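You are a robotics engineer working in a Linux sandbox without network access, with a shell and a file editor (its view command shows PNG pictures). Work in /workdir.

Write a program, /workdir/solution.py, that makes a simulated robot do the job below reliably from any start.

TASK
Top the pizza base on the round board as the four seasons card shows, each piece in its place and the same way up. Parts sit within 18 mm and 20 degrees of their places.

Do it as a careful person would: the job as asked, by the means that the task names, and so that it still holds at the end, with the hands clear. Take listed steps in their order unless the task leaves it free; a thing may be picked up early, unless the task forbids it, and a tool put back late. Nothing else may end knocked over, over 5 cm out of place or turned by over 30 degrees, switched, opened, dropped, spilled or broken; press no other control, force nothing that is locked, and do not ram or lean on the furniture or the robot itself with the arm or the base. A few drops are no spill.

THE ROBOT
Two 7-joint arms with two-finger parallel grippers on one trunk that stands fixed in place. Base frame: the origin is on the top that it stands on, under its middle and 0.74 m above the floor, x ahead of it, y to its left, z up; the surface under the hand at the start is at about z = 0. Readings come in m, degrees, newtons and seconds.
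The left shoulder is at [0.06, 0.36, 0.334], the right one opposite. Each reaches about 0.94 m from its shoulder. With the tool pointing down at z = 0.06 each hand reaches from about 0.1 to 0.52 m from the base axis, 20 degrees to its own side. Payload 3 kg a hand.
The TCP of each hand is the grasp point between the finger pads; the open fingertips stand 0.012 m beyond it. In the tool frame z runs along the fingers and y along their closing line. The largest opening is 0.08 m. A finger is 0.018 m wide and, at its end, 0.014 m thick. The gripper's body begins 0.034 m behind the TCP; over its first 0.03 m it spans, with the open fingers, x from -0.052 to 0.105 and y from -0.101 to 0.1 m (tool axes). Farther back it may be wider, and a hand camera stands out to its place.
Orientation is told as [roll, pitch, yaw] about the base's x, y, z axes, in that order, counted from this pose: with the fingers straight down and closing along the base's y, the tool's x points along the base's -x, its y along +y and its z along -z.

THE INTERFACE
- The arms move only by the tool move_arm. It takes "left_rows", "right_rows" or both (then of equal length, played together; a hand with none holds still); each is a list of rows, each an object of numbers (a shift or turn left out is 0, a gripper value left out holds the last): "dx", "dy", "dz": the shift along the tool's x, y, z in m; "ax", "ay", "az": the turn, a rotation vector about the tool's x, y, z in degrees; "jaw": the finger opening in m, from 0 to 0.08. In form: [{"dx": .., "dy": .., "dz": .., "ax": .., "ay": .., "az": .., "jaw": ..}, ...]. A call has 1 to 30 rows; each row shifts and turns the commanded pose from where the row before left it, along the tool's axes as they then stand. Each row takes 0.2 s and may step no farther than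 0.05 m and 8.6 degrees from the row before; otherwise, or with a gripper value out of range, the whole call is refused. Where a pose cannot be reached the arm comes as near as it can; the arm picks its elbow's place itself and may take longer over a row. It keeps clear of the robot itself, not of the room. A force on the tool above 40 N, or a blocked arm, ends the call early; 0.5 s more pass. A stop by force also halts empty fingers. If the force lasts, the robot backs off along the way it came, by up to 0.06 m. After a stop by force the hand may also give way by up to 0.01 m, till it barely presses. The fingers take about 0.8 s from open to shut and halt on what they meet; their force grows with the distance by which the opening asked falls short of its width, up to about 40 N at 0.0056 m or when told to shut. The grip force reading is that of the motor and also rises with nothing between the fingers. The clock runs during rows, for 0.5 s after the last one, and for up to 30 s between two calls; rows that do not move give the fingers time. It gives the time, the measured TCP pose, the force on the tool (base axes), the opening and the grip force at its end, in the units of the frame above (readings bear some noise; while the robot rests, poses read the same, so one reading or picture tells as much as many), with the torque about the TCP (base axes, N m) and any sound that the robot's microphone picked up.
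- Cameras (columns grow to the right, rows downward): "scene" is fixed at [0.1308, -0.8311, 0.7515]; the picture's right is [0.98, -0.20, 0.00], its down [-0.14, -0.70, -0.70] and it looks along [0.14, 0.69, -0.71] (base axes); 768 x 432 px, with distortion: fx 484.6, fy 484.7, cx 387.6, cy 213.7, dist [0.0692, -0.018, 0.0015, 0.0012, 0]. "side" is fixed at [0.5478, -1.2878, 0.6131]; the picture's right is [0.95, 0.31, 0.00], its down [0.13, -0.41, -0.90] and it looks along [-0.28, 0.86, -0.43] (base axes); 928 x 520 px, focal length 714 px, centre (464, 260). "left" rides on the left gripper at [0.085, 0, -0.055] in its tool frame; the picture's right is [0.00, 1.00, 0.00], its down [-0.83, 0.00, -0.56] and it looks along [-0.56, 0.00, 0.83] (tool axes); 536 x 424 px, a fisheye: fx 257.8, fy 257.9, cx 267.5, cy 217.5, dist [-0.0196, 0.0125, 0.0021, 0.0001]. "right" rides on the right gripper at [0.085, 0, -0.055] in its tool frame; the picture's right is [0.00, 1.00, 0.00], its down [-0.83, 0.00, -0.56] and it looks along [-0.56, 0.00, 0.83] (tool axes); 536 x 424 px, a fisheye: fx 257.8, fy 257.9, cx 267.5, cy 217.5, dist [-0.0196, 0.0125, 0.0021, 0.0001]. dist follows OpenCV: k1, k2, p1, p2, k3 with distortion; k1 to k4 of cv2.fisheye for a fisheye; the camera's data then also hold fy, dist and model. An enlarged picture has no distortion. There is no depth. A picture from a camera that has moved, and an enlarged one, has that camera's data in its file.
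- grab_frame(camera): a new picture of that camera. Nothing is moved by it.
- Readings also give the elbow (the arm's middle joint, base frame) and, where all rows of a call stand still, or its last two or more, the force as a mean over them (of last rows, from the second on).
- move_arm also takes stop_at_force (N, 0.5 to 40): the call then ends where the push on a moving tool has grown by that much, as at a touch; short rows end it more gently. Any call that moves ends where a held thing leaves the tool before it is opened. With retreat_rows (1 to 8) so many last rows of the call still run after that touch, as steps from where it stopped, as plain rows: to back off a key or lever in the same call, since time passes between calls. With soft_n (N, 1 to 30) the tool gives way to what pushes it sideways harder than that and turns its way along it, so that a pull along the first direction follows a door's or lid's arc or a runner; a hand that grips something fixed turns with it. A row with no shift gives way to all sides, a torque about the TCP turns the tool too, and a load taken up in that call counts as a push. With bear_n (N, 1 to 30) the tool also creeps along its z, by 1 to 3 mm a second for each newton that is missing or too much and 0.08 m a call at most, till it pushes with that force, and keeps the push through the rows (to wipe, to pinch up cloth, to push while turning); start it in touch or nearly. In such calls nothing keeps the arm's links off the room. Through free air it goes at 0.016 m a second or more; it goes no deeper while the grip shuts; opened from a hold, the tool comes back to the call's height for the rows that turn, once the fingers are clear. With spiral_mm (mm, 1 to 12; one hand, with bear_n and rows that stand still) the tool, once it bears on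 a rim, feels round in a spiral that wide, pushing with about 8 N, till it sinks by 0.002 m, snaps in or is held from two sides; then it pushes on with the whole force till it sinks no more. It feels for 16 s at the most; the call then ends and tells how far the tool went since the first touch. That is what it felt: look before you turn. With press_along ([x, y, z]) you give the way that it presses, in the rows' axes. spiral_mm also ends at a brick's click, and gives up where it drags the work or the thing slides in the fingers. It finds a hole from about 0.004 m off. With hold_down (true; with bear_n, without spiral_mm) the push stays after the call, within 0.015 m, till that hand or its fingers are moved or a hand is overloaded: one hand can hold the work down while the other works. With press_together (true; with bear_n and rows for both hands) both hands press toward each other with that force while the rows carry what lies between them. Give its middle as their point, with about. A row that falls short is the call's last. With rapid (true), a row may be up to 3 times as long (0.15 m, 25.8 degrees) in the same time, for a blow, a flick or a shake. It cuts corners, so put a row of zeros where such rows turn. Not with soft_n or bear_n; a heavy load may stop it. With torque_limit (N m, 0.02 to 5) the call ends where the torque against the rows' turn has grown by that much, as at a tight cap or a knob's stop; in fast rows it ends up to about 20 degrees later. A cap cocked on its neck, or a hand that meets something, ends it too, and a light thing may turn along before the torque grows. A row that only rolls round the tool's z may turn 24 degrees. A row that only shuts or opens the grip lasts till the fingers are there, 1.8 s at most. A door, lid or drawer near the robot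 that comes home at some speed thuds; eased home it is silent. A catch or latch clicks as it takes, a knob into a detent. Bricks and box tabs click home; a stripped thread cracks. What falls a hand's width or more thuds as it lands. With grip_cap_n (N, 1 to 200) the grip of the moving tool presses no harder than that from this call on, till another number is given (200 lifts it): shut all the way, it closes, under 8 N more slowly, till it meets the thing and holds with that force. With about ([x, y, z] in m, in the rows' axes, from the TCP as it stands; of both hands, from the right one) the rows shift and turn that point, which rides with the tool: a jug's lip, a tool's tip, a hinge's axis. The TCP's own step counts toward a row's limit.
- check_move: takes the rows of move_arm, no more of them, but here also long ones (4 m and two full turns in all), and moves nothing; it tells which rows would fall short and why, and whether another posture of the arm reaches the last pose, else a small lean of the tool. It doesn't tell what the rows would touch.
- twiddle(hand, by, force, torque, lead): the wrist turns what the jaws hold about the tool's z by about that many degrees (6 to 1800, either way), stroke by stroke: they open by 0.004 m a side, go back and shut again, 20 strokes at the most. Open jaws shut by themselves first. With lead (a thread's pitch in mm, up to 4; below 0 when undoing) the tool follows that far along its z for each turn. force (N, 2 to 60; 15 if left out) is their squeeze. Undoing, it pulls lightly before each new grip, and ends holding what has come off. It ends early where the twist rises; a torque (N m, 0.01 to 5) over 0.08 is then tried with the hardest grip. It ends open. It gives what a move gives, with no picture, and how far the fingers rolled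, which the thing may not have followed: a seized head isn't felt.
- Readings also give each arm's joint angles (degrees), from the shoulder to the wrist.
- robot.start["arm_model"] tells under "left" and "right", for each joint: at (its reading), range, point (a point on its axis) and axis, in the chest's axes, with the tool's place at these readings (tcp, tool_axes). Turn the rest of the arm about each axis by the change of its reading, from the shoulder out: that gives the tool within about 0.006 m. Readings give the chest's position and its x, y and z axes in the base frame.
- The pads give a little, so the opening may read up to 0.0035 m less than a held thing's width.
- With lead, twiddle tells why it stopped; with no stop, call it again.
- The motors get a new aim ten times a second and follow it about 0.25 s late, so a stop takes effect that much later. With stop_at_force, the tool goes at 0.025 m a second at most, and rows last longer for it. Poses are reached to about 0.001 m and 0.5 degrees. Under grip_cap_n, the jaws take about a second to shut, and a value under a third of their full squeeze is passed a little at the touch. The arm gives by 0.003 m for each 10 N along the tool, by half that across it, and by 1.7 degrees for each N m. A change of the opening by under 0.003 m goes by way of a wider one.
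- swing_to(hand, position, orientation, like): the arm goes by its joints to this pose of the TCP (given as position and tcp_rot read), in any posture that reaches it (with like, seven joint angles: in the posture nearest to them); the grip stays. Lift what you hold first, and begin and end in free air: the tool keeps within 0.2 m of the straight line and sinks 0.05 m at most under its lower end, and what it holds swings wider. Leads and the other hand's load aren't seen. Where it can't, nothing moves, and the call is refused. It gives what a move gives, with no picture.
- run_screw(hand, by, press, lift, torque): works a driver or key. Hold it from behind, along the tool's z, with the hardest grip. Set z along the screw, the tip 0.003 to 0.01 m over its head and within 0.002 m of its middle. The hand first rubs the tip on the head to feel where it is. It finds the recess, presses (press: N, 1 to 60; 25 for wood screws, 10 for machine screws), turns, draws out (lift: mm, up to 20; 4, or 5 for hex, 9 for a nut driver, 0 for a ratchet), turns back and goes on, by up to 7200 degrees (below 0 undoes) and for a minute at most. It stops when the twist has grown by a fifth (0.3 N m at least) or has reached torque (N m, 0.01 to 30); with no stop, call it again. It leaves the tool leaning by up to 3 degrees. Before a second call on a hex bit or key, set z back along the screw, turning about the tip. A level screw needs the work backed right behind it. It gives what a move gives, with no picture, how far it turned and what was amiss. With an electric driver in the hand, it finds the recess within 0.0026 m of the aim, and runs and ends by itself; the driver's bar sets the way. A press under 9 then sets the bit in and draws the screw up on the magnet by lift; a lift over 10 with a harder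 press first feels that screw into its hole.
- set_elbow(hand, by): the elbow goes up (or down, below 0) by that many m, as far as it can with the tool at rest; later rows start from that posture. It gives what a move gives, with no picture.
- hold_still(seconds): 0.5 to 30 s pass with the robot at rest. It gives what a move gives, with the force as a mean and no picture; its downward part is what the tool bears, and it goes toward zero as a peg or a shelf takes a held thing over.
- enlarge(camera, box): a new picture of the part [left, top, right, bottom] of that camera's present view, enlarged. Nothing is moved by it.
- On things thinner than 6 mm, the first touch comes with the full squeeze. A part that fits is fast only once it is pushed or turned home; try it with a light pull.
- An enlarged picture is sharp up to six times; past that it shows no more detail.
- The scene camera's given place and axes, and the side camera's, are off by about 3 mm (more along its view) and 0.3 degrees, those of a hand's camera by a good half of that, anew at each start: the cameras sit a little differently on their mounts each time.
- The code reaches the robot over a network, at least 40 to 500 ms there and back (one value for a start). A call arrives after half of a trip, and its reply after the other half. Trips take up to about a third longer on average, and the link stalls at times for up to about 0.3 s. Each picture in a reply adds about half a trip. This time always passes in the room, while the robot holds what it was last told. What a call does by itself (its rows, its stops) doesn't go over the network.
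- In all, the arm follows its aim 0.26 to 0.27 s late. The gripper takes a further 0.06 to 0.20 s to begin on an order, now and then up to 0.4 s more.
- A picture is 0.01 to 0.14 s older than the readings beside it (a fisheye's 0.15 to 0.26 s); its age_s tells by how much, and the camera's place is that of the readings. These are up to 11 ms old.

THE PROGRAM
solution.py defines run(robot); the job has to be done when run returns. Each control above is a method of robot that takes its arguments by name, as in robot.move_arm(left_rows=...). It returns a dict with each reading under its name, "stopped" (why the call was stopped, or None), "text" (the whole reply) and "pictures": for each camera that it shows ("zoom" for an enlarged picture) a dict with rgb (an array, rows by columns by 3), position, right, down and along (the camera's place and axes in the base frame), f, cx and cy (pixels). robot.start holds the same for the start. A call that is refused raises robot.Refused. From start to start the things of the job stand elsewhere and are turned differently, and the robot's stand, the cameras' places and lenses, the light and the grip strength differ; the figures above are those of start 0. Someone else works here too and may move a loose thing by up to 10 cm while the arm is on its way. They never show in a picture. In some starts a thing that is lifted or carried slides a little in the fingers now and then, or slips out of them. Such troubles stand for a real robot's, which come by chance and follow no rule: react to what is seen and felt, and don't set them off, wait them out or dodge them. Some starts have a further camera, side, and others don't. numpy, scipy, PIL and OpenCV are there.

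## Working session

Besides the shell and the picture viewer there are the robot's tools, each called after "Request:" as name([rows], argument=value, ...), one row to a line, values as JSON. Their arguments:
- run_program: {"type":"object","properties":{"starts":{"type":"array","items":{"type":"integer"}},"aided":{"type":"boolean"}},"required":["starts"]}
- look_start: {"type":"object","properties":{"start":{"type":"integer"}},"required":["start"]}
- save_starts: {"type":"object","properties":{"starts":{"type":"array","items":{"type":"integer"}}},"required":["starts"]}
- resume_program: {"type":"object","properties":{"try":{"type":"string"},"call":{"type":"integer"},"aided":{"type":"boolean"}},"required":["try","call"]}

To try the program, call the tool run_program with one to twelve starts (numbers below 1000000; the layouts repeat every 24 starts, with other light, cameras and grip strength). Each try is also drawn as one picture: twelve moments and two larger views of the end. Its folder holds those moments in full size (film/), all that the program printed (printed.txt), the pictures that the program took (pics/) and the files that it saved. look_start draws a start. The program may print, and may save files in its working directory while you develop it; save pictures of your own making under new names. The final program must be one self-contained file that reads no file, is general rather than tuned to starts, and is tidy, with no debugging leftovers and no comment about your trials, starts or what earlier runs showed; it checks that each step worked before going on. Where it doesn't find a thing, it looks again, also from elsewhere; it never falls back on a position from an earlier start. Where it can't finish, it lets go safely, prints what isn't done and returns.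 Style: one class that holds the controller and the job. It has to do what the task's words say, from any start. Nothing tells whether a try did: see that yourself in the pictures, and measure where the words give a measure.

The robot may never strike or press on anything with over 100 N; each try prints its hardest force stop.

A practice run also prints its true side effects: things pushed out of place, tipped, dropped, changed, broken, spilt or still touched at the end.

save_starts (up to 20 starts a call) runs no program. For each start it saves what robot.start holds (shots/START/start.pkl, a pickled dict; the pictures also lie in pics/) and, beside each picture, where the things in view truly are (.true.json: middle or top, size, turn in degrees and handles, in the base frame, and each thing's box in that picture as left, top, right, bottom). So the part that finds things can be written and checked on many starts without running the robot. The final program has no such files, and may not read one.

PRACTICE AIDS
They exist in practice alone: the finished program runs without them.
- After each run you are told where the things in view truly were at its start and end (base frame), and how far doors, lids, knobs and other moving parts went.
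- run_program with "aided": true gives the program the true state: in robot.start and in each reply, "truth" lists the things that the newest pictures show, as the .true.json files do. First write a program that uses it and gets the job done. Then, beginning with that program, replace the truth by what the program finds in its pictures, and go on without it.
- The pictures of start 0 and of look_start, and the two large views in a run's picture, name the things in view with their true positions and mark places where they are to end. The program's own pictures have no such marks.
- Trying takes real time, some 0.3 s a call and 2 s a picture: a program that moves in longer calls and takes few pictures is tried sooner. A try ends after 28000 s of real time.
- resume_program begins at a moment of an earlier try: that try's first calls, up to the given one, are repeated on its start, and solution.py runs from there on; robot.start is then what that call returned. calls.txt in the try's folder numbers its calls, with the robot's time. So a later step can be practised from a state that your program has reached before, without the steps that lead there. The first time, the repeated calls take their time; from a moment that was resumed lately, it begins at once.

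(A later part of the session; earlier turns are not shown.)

Request:
run_program(starts=[242,243,244,245,246,247,248,249,250,251], aided=true)

```text
start 242: the program ran to its end; ended at 654 s after 348 calls; force stops 0; side effects: none; picture: runs/045_start242/film.png
truly, at the start (base frame, m): mozzarella slice middle [0.266, -0.486, 0.015], turned -88.0 degrees; sausage slice middle [0.332, -0.484, 0.014], turned -51.0 degrees; sausage slice middle [0.398, -0.481, 0.014], turned -14.0 degrees; sausage slice middle [0.464, -0.479, 0.014], turned 23.0 degrees; mozzarella slice middle [0.283, 0.108, 0.015], turned -28.0 degrees; black olive middle [0.349, 0.111, 0.017], turned 9.0 degrees; black olive middle [0.415, 0.113, 0.017], turned 46.0 degrees; black olive middle [0.481, 0.116, 0.017], turned 83.0 degrees; mozzarella slice middle [0.283, 0.044, 0.015], turned 32.0 degrees; mushroom cap middle [0.349, 0.047, 0.016], turned 69.0 degrees; mushroom cap middle [0.415, 0.049, 0.016], turned 106.0 degrees; mushroom cap middle [0.48, 0.052, 0.016], turned 143.0 degrees; mozzarella slice middle [0.267, -0.422, 0.015], turned 92.0 degrees; tomato half middle [0.333, -0.419, 0.016], turned 129.0 degrees; tomato half middle [0.399, -0.417, 0.016], turned 166.0 degrees; tomato half middle [0.465, -0.415, 0.016], turned -157.0 degrees
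truly, at the end (base frame, m): mozzarella slice middle [0.389, -0.216, 0.027], turned -132.0 degrees; sausage slice middle [0.442, -0.215, 0.026], turned 166.0 degrees; sausage slice middle [0.424, -0.251, 0.026], turned -50.0 degrees; sausage slice middle [0.381, -0.271, 0.026], turned 99.0 degrees; mozzarella slice middle [0.387, -0.153, 0.027], turned -28.0 degrees; black olive middle [0.387, -0.099, 0.029], turned -91.0 degrees; black olive middle [0.421, -0.12, 0.029], turned -91.0 degrees; black olive middle [0.442, -0.162, 0.029], turned 88.0 degrees; mozzarella slice middle [0.324, -0.152, 0.027], turned 32.0 degrees; mushroom cap middle [0.298, -0.116, 0.028], turned 36.0 degrees; mushroom cap middle [0.33, -0.098, 0.028], turned -86.0 degrees; mushroom cap middle [0.273, -0.161, 0.028], turned 152.0 degrees; mozzarella slice middle [0.324, -0.219, 0.027], turned 49.0 degrees; tomato half middle [0.293, -0.247, 0.028], turned 161.0 degrees; tomato half middle [0.33, -0.272, 0.028], turned -113.0 degrees; tomato half middle [0.273, -0.214, 0.028], turned -161.0 degrees
Setback: the mozzarella slipped from the fingers.
Setback: the sausage slipped from the fingers.
Setback: the olive slipped from the fingers.
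Setback: the mushroom slipped from the fingers.
Setback: the mushroom slipped from the fingers.
Setback: the tomato slipped from the fingers.
All 16 pieces lie in their places.

start 243: the program ran to its end; ended at 865 s after 444 calls; force stops 0; side effects: none; picture: runs/045_start243/film.png
truly, at the start (base frame, m): mozzarella slice middle [0.24, -0.484, 0.015], turned -82.0 degrees; sausage slice middle [0.306, -0.475, 0.014], turned -45.0 degrees; sausage slice middle [0.371, -0.466, 0.014], turned -8.0 degrees; sausage slice middle [0.437, -0.457, 0.014], turned 29.0 degrees; mozzarella slice middle [0.277, 0.115, 0.015], turned -35.0 degrees; black olive middle [0.343, 0.109, 0.017], turned 2.0 degrees; black olive middle [0.409, 0.104, 0.017], turned 39.0 degrees; black olive middle [0.474, 0.098, 0.017], turned 76.0 degrees; mozzarella slice middle [0.269, 0.052, 0.015], turned 25.0 degrees; mushroom cap middle [0.334, 0.046, 0.016], turned 62.0 degrees; mushroom cap middle [0.4, 0.04, 0.016], turned 99.0 degrees; mushroom cap middle [0.466, 0.035, 0.016], turned 136.0 degrees; mozzarella slice middle [0.235, -0.42, 0.015], turned 98.0 degrees; tomato half middle [0.3, -0.411, 0.016], turned 135.0 degrees; tomato half middle [0.365, -0.402, 0.016], turned 172.0 degrees; tomato half middle [0.431, -0.393, 0.016], turned -151.0 degrees
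truly, at the end (base frame, m): mozzarella slice middle [0.388, -0.218, 0.026], turned -122.0 degrees; sausage slice middle [0.379, -0.272, 0.026], turned 46.0 degrees; sausage slice middle [0.382, -0.249, 0.034], turned -7.0 degrees; sausage slice middle [0.419, -0.25, 0.026], turned 3.0 degrees; mozzarella slice middle [0.388, -0.152, 0.026], turned -36.0 degrees; black olive middle [0.381, -0.097, 0.029], turned -94.0 degrees; black olive middle [0.421, -0.119, 0.029], turned -89.0 degrees; black olive middle [0.443, -0.157, 0.029], turned 89.0 degrees; mozzarella slice middle [0.324, -0.15, 0.026], turned 8.0 degrees; mushroom cap middle [0.292, -0.116, 0.028], turned 26.0 degrees; mushroom cap middle [0.326, -0.096, 0.028], turned -5.0 degrees; mushroom cap middle [0.27, -0.154, 0.028], turned 149.0 degrees; mozzarella slice middle [0.321, -0.217, 0.026], turned 72.0 degrees; tomato half middle [0.291, -0.253, 0.028], turned 168.0 degrees; tomato half middle [0.33, -0.272, 0.028], turned -178.0 degrees; tomato half middle [0.269, -0.212, 0.028], turned -149.0 degrees
Setback: the sausage slipped from the fingers.
Setback: something is in the way of the sausage.
Setback: the sausage slipped from the fingers.
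Setback: something is in the way of the sausage.
Setback: the olive slipped from the fingers.
Setback: the olive slipped from the fingers.
Setback: the tomato is not where it was seen.
Not done: places still lack sausage.

start 244: the program ran to its end; ended at 1697 s after 819 calls; force stops 0; side effects: none; picture: runs/045_start244/film.png
truly, at the start (base frame, m): mozzarella slice middle [0.23, -0.485, 0.015], turned -90.0 degrees; sausage slice middle [0.296, -0.484, 0.014], turned -53.0 degrees; sausage slice middle [0.362, -0.484, 0.014], turned -16.0 degrees; sausage slice middle [0.428, -0.484, 0.014], turned 21.0 degrees; mozzarella slice middle [0.248, 0.099, 0.015], turned -27.0 degrees; black olive middle [0.314, 0.103, 0.017], turned 10.0 degrees; black olive middle [0.38, 0.106, 0.017], turned 47.0 degrees; black olive middle [0.446, 0.109, 0.017], turned 84.0 degrees; mozzarella slice middle [0.248, 0.035, 0.015], turned 33.0 degrees; mushroom cap middle [0.314, 0.039, 0.016], turned 70.0 degrees; mushroom cap middle [0.38, 0.042, 0.016], turned 107.0 degrees; mushroom cap middle [0.446, 0.045, 0.016], turned 144.0 degrees; mozzarella slice middle [0.233, -0.421, 0.015], turned 90.0 degrees; tomato half middle [0.299, -0.42, 0.016], turned 127.0 degrees; tomato half middle [0.365, -0.42, 0.016], turned 164.0 degrees; tomato half middle [0.431, -0.42, 0.016], turned -159.0 degrees
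truly, at the end (base frame, m): mozzarella slice middle [0.328, -0.21, 0.027], turned -47.0 degrees; sausage slice middle [0.444, -0.209, 0.026], turned 158.0 degrees; sausage slice middle [0.293, -0.209, 0.034], turned 1.0 degrees; sausage slice middle [0.42, -0.247, 0.026], turned -16.0 degrees; mozzarella slice middle [0.324, -0.147, 0.027], turned -9.0 degrees; black olive middle [0.385, -0.095, 0.029], turned -90.0 degrees; black olive middle [0.421, -0.117, 0.029], turned -86.0 degrees; black olive middle [0.44, -0.154, 0.029], turned 87.0 degrees; mozzarella slice middle [0.389, -0.147, 0.027], turned 144.0 degrees; mushroom cap middle [0.294, -0.116, 0.028], turned 33.0 degrees; mushroom cap middle [0.329, -0.094, 0.028], turned 67.0 degrees; mushroom cap middle [0.272, -0.153, 0.028], turned 159.0 degrees; mozzarella slice middle [0.329, -0.265, 0.027], turned 125.0 degrees; tomato half middle [0.292, -0.25, 0.028], turned 159.0 degrees; tomato half middle [0.39, -0.266, 0.028], turned -64.0 degrees; tomato half middle [0.328, -0.262, 0.041], turned -137.0 degrees
Setback: the mozzarella slipped from the fingers.
Setback: the mozzarella slipped from the fingers.
Setback: the mozzarella slipped from the fingers.
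Setback: the mozzarella slipped from the fingers.
Setback: the sausage slipped from the fingers.
Setback: the sausage is no longer under the hand.
Setback: the sausage is no longer under the hand.
Setback: the sausage is no longer under the hand.
Setback: the sausage is no longer under the hand.
Setback: the sausage is no longer under the hand.
Setback: the sausage slipped from the fingers.
Setback: the sausage slipped from the fingers.
Setback: the sausage is no longer under the hand.
Setback: the sausage is no longer under the hand.
Setback: the sausage is not where it was seen.
Setback: the fingers met something above the sausage.
Setback: the fingers met something above the sausage.
Setback: the fingers met something above the sausage.
Setback: the olive slipped from the fingers.
Setback: the mushroom slipped from the fingers.
Setback: the fingers met something above the tomato.
Setback: the fingers met something above the tomato.
Setback: the tomato slipped from the fingers.
Setback: the fingers did not close well on the tomato.
Setback: the tomato slipped from the fingers.
Setback: the fingers did not close well on the tomato.
Setback: the fingers did not close well on the tomato.
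Setback: the fingers did not close well on the tomato.
Setback: the fingers did not close well on the tomato.
Setback: the tomato slipped from the fingers.
Setback: the tomato slipped from the fingers.
Setback: the fingers did not close well on the tomato.
Not done: places still lack tomato, mozzarella, sausage.

start 245: the program ran to its end; ended at 1014 s after 449 calls; force stops 0; side effects: none; picture: runs/045_start245/film.png
truly, at the start (base frame, m): mozzarella slice middle [0.264, -0.471, 0.015], turned -91.0 degrees; sausage slice middle [0.33, -0.471, 0.014], turned -54.0 degrees; sausage slice middle [0.396, -0.472, 0.014], turned -17.0 degrees; sausage slice middle [0.462, -0.473, 0.014], turned 20.0 degrees; mozzarella slice middle [0.25, 0.112, 0.015], turned -33.0 degrees; black olive middle [0.316, 0.108, 0.017], turned 4.0 degrees; black olive middle [0.382, 0.104, 0.017], turned 41.0 degrees; black olive middle [0.448, 0.1, 0.017], turned 78.0 degrees; mozzarella slice middle [0.243, 0.048, 0.015], turned 27.0 degrees; mushroom cap middle [0.309, 0.044, 0.016], turned 64.0 degrees; mushroom cap middle [0.375, 0.04, 0.016], turned 101.0 degrees; mushroom cap middle [0.441, 0.037, 0.016], turned 138.0 degrees; mozzarella slice middle [0.268, -0.407, 0.015], turned 89.0 degrees; tomato half middle [0.334, -0.407, 0.016], turned 126.0 degrees; tomato half middle [0.4, -0.408, 0.016], turned 163.0 degrees; tomato half middle [0.466, -0.409, 0.016], turned -160.0 degrees
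truly, at the end (base frame, m): mozzarella slice middle [0.389, -0.217, 0.027], turned -135.0 degrees; sausage slice middle [0.383, -0.267, 0.026], turned 22.0 degrees; sausage slice middle [0.419, -0.247, 0.026], turned -53.0 degrees; sausage slice middle [0.441, -0.212, 0.026], turned 32.0 degrees; mozzarella slice middle [0.388, -0.154, 0.027], turned 144.0 degrees; black olive middle [0.444, -0.158, 0.029], turned -89.0 degrees; black olive middle [0.384, -0.099, 0.029], turned -86.0 degrees; black olive middle [0.421, -0.122, 0.029], turned 87.0 degrees; mozzarella slice middle [0.323, -0.153, 0.027], turned 27.0 degrees; mushroom cap middle [0.266, -0.158, 0.028], turned 66.0 degrees; mushroom cap middle [0.292, -0.12, 0.028], turned 37.0 degrees; mushroom cap middle [0.33, -0.098, 0.028], turned 34.0 degrees; mozzarella slice middle [0.326, -0.218, 0.027], turned 49.0 degrees; tomato half middle [0.295, -0.249, 0.028], turned 158.0 degrees; tomato half middle [0.27, -0.211, 0.028], turned 108.0 degrees; tomato half middle [0.331, -0.27, 0.028], turned -155.0 degrees
Setback: the mozzarella slipped from the fingers.
Setback: the olive slipped from the fingers.
Setback: the mushroom slipped from the fingers.
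Setback: the mushroom is no longer under the hand.
Setback: the mushroom is no longer under the hand.
Setback: the mushroom is no longer under the hand.
Setback: the tomato slipped from the fingers.
Setback: the fingers met something above the tomato.
Setback: the fingers met something above the tomato.
Setback: the fingers met something above the tomato.
Setback: the fingers met something above the tomato.
Setback: the fingers met something above the tomato.
All 16 pieces lie in their places.

start 246: the program ran to its end; ended at 949 s after 492 calls; force stops 0; side effects: none; picture: runs/045_start246/film.png
truly, at the start (base frame, m): mozzarella slice middle [0.261, -0.46, 0.015], turned -94.0 degrees; sausage slice middle [0.327, -0.465, 0.014], turned -57.0 degrees; sausage slice middle [0.393, -0.47, 0.014], turned -20.0 degrees; sausage slice middle [0.459, -0.475, 0.014], turned 17.0 degrees; mozzarella slice middle [0.277, 0.107, 0.015], turned -31.0 degrees; black olive middle [0.343, 0.105, 0.017], turned 6.0 degrees; black olive middle [0.409, 0.104, 0.017], turned 43.0 degrees; black olive middle [0.475, 0.102, 0.017], turned 80.0 degrees; mozzarella slice middle [0.272, 0.043, 0.015], turned 29.0 degrees; mushroom cap middle [0.338, 0.042, 0.016], turned 66.0 degrees; mushroom cap middle [0.404, 0.04, 0.016], turned 103.0 degrees; mushroom cap middle [0.47, 0.038, 0.016], turned 140.0 degrees; mozzarella slice middle [0.269, -0.396, 0.015], turned 86.0 degrees; tomato half middle [0.335, -0.401, 0.016], turned 123.0 degrees; tomato half middle [0.401, -0.406, 0.016], turned 160.0 degrees; tomato half middle [0.466, -0.411, 0.016], turned -163.0 degrees
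truly, at the end (base frame, m): mozzarella slice middle [0.392, -0.215, 0.027], turned -151.0 degrees; sausage slice middle [0.383, -0.268, 0.026], turned -30.0 degrees; sausage slice middle [0.424, -0.244, 0.026], turned -56.0 degrees; sausage slice middle [0.446, -0.205, 0.026], turned -50.0 degrees; mozzarella slice middle [0.388, -0.149, 0.027], turned -33.0 degrees; black olive middle [0.383, -0.097, 0.029], turned -90.0 degrees; black olive middle [0.423, -0.119, 0.029], turned -89.0 degrees; black olive middle [0.445, -0.155, 0.029], turned 93.0 degrees; mozzarella slice middle [0.324, -0.149, 0.027], turned 107.0 degrees; mushroom cap middle [0.271, -0.155, 0.028], turned 17.0 degrees; mushroom cap middle [0.289, -0.114, 0.028], turned 68.0 degrees; mushroom cap middle [0.329, -0.096, 0.028], turned 36.0 degrees; mozzarella slice middle [0.327, -0.214, 0.027], turned -40.0 degrees; tomato half middle [0.292, -0.243, 0.028], turned 153.0 degrees; tomato half middle [0.332, -0.265, 0.028], turned 167.0 degrees; tomato half middle [0.271, -0.209, 0.028], turned 176.0 degrees
Setback: the mozzarella slipped from the fingers.
Setback: the mozzarella slipped from the fingers.
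Setback: the mozzarella slipped from the fingers.
Setback: the mozzarella slipped from the fingers.
Setback: the sausage slipped from the fingers.
Setback: the sausage slipped from the fingers.
Setback: the sausage is no longer under the hand.
Setback: the sausage is no longer under the hand.
Setback: the sausage is no longer under the hand.
Setback: the olive slipped from the fingers.
Setback: the mushroom slipped from the fingers.
Setback: the mushroom is no longer under the hand.
Setback: the fingers met something above the mushroom.
Setback: the mushroom slipped from the fingers.
Setback: the mushroom slipped from the fingers.
Setback: the tomato slipped from the fingers.
All 16 pieces lie in their places.

start 247: the program ran to its end; ended at 1359 s after 689 calls; force stops 2, the hardest at 40 N; side effects: none; picture: runs/045_start247/film.png
truly, at the start (base frame, m): mozzarella slice middle [0.263, -0.48, 0.015], turned -91.0 degrees; sausage slice middle [0.329, -0.481, 0.014], turned -54.0 degrees; sausage slice middle [0.395, -0.482, 0.014], turned -17.0 degrees; sausage slice middle [0.461, -0.484, 0.014], turned 20.0 degrees; mozzarella slice middle [0.243, 0.086, 0.015], turned -28.0 degrees; black olive middle [0.309, 0.088, 0.017], turned 9.0 degrees; black olive middle [0.375, 0.09, 0.017], turned 46.0 degrees; black olive middle [0.441, 0.092, 0.017], turned 83.0 degrees; mozzarella slice middle [0.242, 0.022, 0.015], turned 32.0 degrees; mushroom cap middle [0.308, 0.024, 0.016], turned 69.0 degrees; mushroom cap middle [0.374, 0.026, 0.016], turned 106.0 degrees; mushroom cap middle [0.44, 0.028, 0.016], turned 143.0 degrees; mozzarella slice middle [0.267, -0.416, 0.015], turned 89.0 degrees; tomato half middle [0.333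, -0.417, 0.016], turned 126.0 degrees; tomato half middle [0.399, -0.419, 0.016], turned 163.0 degrees; tomato half middle [0.465, -0.42, 0.016], turned -160.0 degrees
truly, at the end (base frame, m): mozzarella slice middle [0.39, -0.219, 0.027], turned -135.0 degrees; sausage slice middle [0.273, -0.209, 0.026], turned -98.0 degrees; sausage slice middle [0.42, -0.251, 0.026], turned -52.0 degrees; sausage slice middle [0.44, -0.214, 0.026], turned 24.0 degrees; mozzarella slice middle [0.388, -0.153, 0.027], turned 58.0 degrees; black olive middle [0.392, -0.217, 0.042], turned -89.0 degrees; black olive middle [0.383, -0.101, 0.029], turned -94.0 degrees; black olive middle [0.421, -0.124, 0.029], turned 89.0 degrees; mozzarella slice middle [0.325, -0.154, 0.027], turned 33.0 degrees; mushroom cap middle [0.296, -0.119, 0.028], turned 9.0 degrees; mushroom cap middle [0.277, -0.156, 0.028], turned 134.0 degrees; mushroom cap middle [0.331, -0.103, 0.028], turned 172.0 degrees; mozzarella slice middle [0.322, -0.221, 0.027], turned 54.0 degrees; tomato half middle [0.287, -0.251, 0.028], turned 158.0 degrees; tomato half middle [0.279, -0.211, 0.04], turned 58.0 degrees; tomato half middle [0.324, -0.272, 0.028], turned -122.0 degrees
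Setback: the mozzarella slipped from the fingers.
Setback: the sausage slipped from the fingers.
Setback: the sausage slipped from the fingers.
Setback: the olive slipped from the fingers.
Setback: the olive slipped from the fingers.
Setback: the olive is not where it was seen.
Setback: the olive is no longer under the hand.
Setback: the olive is no longer under the hand.
Setback: the fingers met something above the olive.
Setback: the olive is no longer under the hand.
Setback: the fingers met something above the olive.
Setback: the olive is no longer under the hand.
Setback: the fingers met something above the olive.
Setback: the olive is no longer under the hand.
Setback: the mushroom slipped from the fingers.
Setback: the mushroom slipped from the fingers.
Setback: the tomato slipped from the fingers.
Setback: the tomato is not where it was seen.
Setback: the tomato is no longer under the hand.
Setback: the tomato is no longer under the hand.
Setback: the fingers met something above the tomato.
Setback: the fingers met something above the tomato.
Setback: the fingers met something above the tomato.
Setback: the tomato is no longer under the hand.
Setback: the fingers did not close well on the tomato.
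Setback: the tomato is not where it was seen.
Not done: places still lack olive, mozzarella, sausage.

start 248: the program ran to its end; ended at 802 s after 410 calls; force stops 0; side effects: none; picture: runs/045_start248/film.png
truly, at the start (base frame, m): mozzarella slice middle [0.283, -0.459, 0.015], turned -90.0 degrees; sausage slice middle [0.349, -0.459, 0.014], turned -53.0 degrees; sausage slice middle [0.415, -0.459, 0.014], turned -16.0 degrees; sausage slice middle [0.481, -0.458, 0.014], turned 21.0 degrees; mozzarella slice middle [0.268, 0.09, 0.015], turned -24.0 degrees; black olive middle [0.334, 0.097, 0.017], turned 13.0 degrees; black olive middle [0.4, 0.104, 0.017], turned 50.0 degrees; black olive middle [0.465, 0.111, 0.017], turned 87.0 degrees; mozzarella slice middle [0.272, 0.026, 0.015], turned 36.0 degrees; mushroom cap middle [0.338, 0.033, 0.016], turned 73.0 degrees; mushroom cap middle [0.403, 0.04, 0.016], turned 110.0 degrees; mushroom cap middle [0.469, 0.047, 0.016], turned 147.0 degrees; mozzarella slice middle [0.286, -0.395, 0.015], turned 90.0 degrees; tomato half middle [0.352, -0.395, 0.016], turned 127.0 degrees; tomato half middle [0.418, -0.395, 0.016], turned 164.0 degrees; tomato half middle [0.484, -0.394, 0.016], turned -159.0 degrees
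truly, at the end (base frame, m): mozzarella slice middle [0.39, -0.216, 0.027], turned -122.0 degrees; sausage slice middle [0.444, -0.209, 0.026], turned -28.0 degrees; sausage slice middle [0.421, -0.245, 0.026], turned -51.0 degrees; sausage slice middle [0.387, -0.261, 0.026], turned -27.0 degrees; mozzarella slice middle [0.392, -0.152, 0.027], turned -33.0 degrees; black olive middle [0.385, -0.093, 0.029], turned -89.0 degrees; black olive middle [0.423, -0.121, 0.029], turned 90.0 degrees; black olive middle [0.445, -0.158, 0.029], turned 84.0 degrees; mozzarella slice middle [0.325, -0.149, 0.027], turned 36.0 degrees; mushroom cap middle [0.273, -0.157, 0.028], turned -158.0 degrees; mushroom cap middle [0.292, -0.116, 0.028], turned 72.0 degrees; mushroom cap middle [0.333, -0.094, 0.028], turned 42.0 degrees; mozzarella slice middle [0.323, -0.216, 0.027], turned 51.0 degrees; tomato half middle [0.292, -0.249, 0.028], turned -173.0 degrees; tomato half middle [0.333, -0.269, 0.028], turned 174.0 degrees; tomato half middle [0.272, -0.208, 0.028], turned -167.0 degrees
Setback: the mozzarella slipped from the fingers.
Setback: the sausage slipped from the fingers.
Setback: the fingers met something above the sausage.
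Setback: the olive slipped from the fingers.
Setback: the olive slipped from the fingers.
Setback: the olive slipped from the fingers.
Setback: the mushroom slipped from the fingers.
Setback: the mushroom slipped from the fingers.
Setback: the tomato slipped from the fingers.
Setback: the tomato slipped from the fingers.
All 16 pieces lie in their places.

start 249: the program ran to its end; ended at 1409 s after 642 calls; force stops 0; side effects: none; picture: runs/045_start249/film.png
truly, at the start (base frame, m): mozzarella slice middle [0.267, -0.485, 0.015], turned -91.0 degrees; sausage slice middle [0.333, -0.486, 0.014], turned -54.0 degrees; sausage slice middle [0.399, -0.487, 0.014], turned -17.0 degrees; sausage slice middle [0.465, -0.489, 0.014], turned 20.0 degrees; mozzarella slice middle [0.191, 0.086, 0.015], turned -23.0 degrees; black olive middle [0.257, 0.094, 0.017], turned 14.0 degrees; black olive middle [0.322, 0.102, 0.017], turned 51.0 degrees; black olive middle [0.388, 0.11, 0.017], turned 88.0 degrees; mozzarella slice middle [0.196, 0.022, 0.015], turned 37.0 degrees; mushroom cap middle [0.261, 0.03, 0.016], turned 74.0 degrees; mushroom cap middle [0.327, 0.038, 0.016], turned 111.0 degrees; mushroom cap middle [0.392, 0.046, 0.016], turned 148.0 degrees; mozzarella slice middle [0.271, -0.421, 0.015], turned 89.0 degrees; tomato half middle [0.337, -0.422, 0.016], turned 126.0 degrees; tomato half middle [0.403, -0.423, 0.016], turned 163.0 degrees; tomato half middle [0.469, -0.425, 0.016], turned -160.0 degrees
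truly, at the end (base frame, m): mozzarella slice middle [0.39, -0.215, 0.027], turned -132.0 degrees; sausage slice middle [0.437, -0.211, 0.026], turned -11.0 degrees; sausage slice middle [0.421, -0.247, 0.026], turned -94.0 degrees; sausage slice middle [0.379, -0.268, 0.026], turned 16.0 degrees; mozzarella slice middle [0.388, -0.151, 0.027], turned 11.0 degrees; black olive middle [0.257, 0.094, 0.017], turned 14.0 degrees; black olive middle [0.334, 0.032, 0.032], turned 60.0 degrees; black olive middle [0.423, -0.119, 0.029], turned 85.0 degrees; mozzarella slice middle [0.322, -0.149, 0.027], turned 71.0 degrees; mushroom cap middle [0.295, -0.115, 0.028], turned 35.0 degrees; mushroom cap middle [0.327, 0.038, 0.016], turned 111.0 degrees; mushroom cap middle [0.272, -0.144, 0.028], turned 48.0 degrees; mozzarella slice middle [0.322, -0.211, 0.027], turned 108.0 degrees; tomato half middle [0.295, -0.243, 0.028], turned 157.0 degrees; tomato half middle [0.328, -0.266, 0.028], turned 163.0 degrees; tomato half middle [0.27, -0.208, 0.028], turned -160.0 degrees
Setback: the mozzarella slipped from the fingers.
Setback: the mozzarella slipped from the fingers.
Setback: the sausage is no longer under the hand.
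Setback: the sausage slipped from the fingers.
Setback: the sausage is no longer under the hand.
Setback: the sausage slipped from the fingers.
Setback: the olive slipped from the fingers.
Setback: the olive is no longer under the hand.
Setback: the olive is not where it was seen.
Setback: the olive is not where it was seen.
Setback: the olive is not where it was seen.
Setback: the olive is not where it was seen.
Setback: the olive is not where it was seen.
Setback: the olive is not where it was seen.
Setback: the olive is not where it was seen.
Setback: the olive is not where it was seen.
Setback: the olive is no longer under the hand.
Setback: the olive is not where it was seen.
Setback: the olive is not where it was seen.
Setback: the olive is not where it was seen.
Setback: the olive is not where it was seen.
Setback: the olive is not where it was seen.
Setback: the olive is not where it was seen.
Setback: the olive is not where it was seen.
Setback: the olive is not where it was seen.
Setback: the olive is not where it was seen.
Setback: the mushroom is not where it was seen.
Setback: the mushroom slipped from the fingers.
Setback: the mushroom is no longer under the hand.
Setback: the mushroom is not where it was seen.
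Setback: the mushroom is not where it was seen.
Setback: the mushroom is not where it was seen.
Setback: the mushroom is no longer under the hand.
Setback: the mushroom is no longer under the hand.
Setback: the mushroom is not where it was seen.
Setback: the fingers did not close well on the mushroom.
Setback: the mushroom is no longer under the hand.
Setback: the fingers did not close well on the mushroom.
Setback: the mushroom slipped from the fingers.
Setback: the mushroom is no longer under the hand.
Not done: places still lack mushroom, olive, olive.

start 250: the program ran to its end; ended at 598 s after 337 calls; force stops 0; side effects: none; picture: runs/045_start250/film.png
truly, at the start (base frame, m): mozzarella slice middle [0.28, -0.464, 0.015], turned -92.0 degrees; sausage slice middle [0.346, -0.466, 0.014], turned -55.0 degrees; sausage slice middle [0.412, -0.468, 0.014], turned -18.0 degrees; sausage slice middle [0.478, -0.47, 0.014], turned 19.0 degrees; mozzarella slice middle [0.189, 0.112, 0.015], turned -33.0 degrees; black olive middle [0.255, 0.108, 0.017], turned 4.0 degrees; black olive middle [0.321, 0.104, 0.017], turned 41.0 degrees; black olive middle [0.387, 0.1, 0.017], turned 78.0 degrees; mozzarella slice middle [0.182, 0.048, 0.015], turned 27.0 degrees; mushroom cap middle [0.248, 0.044, 0.016], turned 64.0 degrees; mushroom cap middle [0.314, 0.04, 0.016], turned 101.0 degrees; mushroom cap middle [0.38, 0.036, 0.016], turned 138.0 degrees; mozzarella slice middle [0.284, -0.4, 0.015], turned 88.0 degrees; tomato half middle [0.35, -0.402, 0.016], turned 125.0 degrees; tomato half middle [0.416, -0.404, 0.016], turned 162.0 degrees; tomato half middle [0.482, -0.406, 0.016], turned -161.0 degrees
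truly, at the end (base frame, m): mozzarella slice middle [0.391, -0.217, 0.027], turned -127.0 degrees; sausage slice middle [0.386, -0.269, 0.026], turned 26.0 degrees; sausage slice middle [0.421, -0.249, 0.026], turned -54.0 degrees; sausage slice middle [0.444, -0.211, 0.026], turned 22.0 degrees; mozzarella slice middle [0.393, -0.153, 0.027], turned -56.0 degrees; black olive middle [0.442, -0.156, 0.029], turned -91.0 degrees; black olive middle [0.386, -0.099, 0.029], turned -91.0 degrees; black olive middle [0.422, -0.125, 0.029], turned 88.0 degrees; mozzarella slice middle [0.324, -0.152, 0.027], turned 50.0 degrees; mushroom cap middle [0.27, -0.16, 0.028], turned 76.0 degrees; mushroom cap middle [0.296, -0.12, 0.028], turned 65.0 degrees; mushroom cap middle [0.333, -0.097, 0.028], turned 34.0 degrees; mozzarella slice middle [0.323, -0.216, 0.027], turned 34.0 degrees; tomato half middle [0.295, -0.248, 0.028], turned 157.0 degrees; tomato half middle [0.332, -0.269, 0.028], turned 175.0 degrees; tomato half middle [0.273, -0.212, 0.028], turned -148.0 degrees
Setback: the mozzarella slipped from the fingers.
Setback: the sausage slipped from the fingers.
Setback: the olive slipped from the fingers.
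Setback: the tomato slipped from the fingers.
All 16 pieces lie in their places.

start 251: the program ran to its end; ended at 676 s after 341 calls; force stops 0; side effects: none; picture: runs/045_start251/film.png
truly, at the start (base frame, m): mozzarella slice middle [0.257, -0.49, 0.015], turned -87.0 degrees; sausage slice middle [0.323, -0.487, 0.014], turned -50.0 degrees; sausage slice middle [0.389, -0.484, 0.014], turned -13.0 degrees; sausage slice middle [0.455, -0.481, 0.014], turned 24.0 degrees; mozzarella slice middle [0.232, 0.116, 0.015], turned -35.0 degrees; black olive middle [0.297, 0.11, 0.017], turned 2.0 degrees; black olive middle [0.363, 0.103, 0.017], turned 39.0 degrees; black olive middle [0.429, 0.097, 0.017], turned 76.0 degrees; mozzarella slice middle [0.223, 0.052, 0.015], turned 25.0 degrees; mushroom cap middle [0.288, 0.046, 0.016], turned 62.0 degrees; mushroom cap middle [0.354, 0.04, 0.016], turned 99.0 degrees; mushroom cap middle [0.42, 0.034, 0.016], turned 136.0 degrees; mozzarella slice middle [0.257, -0.426, 0.015], turned 93.0 degrees; tomato half middle [0.323, -0.423, 0.016], turned 130.0 degrees; tomato half middle [0.389, -0.42, 0.016], turned 167.0 degrees; tomato half middle [0.455, -0.417, 0.016], turned -156.0 degrees
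truly, at the end (base frame, m): mozzarella slice middle [0.389, -0.221, 0.027], turned -132.0 degrees; sausage slice middle [0.445, -0.215, 0.026], turned -30.0 degrees; sausage slice middle [0.386, -0.278, 0.026], turned -119.0 degrees; sausage slice middle [0.422, -0.253, 0.026], turned -13.0 degrees; mozzarella slice middle [0.39, -0.157, 0.027], turned -1.0 degrees; black olive middle [0.441, -0.164, 0.029], turned -92.0 degrees; black olive middle [0.382, -0.105, 0.029], turned -92.0 degrees; black olive middle [0.42, -0.126, 0.029], turned 87.0 degrees; mozzarella slice middle [0.322, -0.158, 0.027], turned 70.0 degrees; mushroom cap middle [0.29, -0.124, 0.028], turned 23.0 degrees; mushroom cap middle [0.329, -0.101, 0.028], turned -1.0 degrees; mushroom cap middle [0.274, -0.158, 0.028], turned 157.0 degrees; mozzarella slice middle [0.325, -0.221, 0.027], turned 52.0 degrees; tomato half middle [0.292, -0.249, 0.028], turned 162.0 degrees; tomato half middle [0.33, -0.274, 0.028], turned 168.0 degrees; tomato half middle [0.269, -0.212, 0.028], turned -158.0 degrees
Setback: the mozzarella slipped from the fingers.
Setback: the mozzarella slipped from the fingers.
Setback: the sausage slipped from the fingers.
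Setback: the mushroom slipped from the fingers.
All 16 pieces lie in their places.
```

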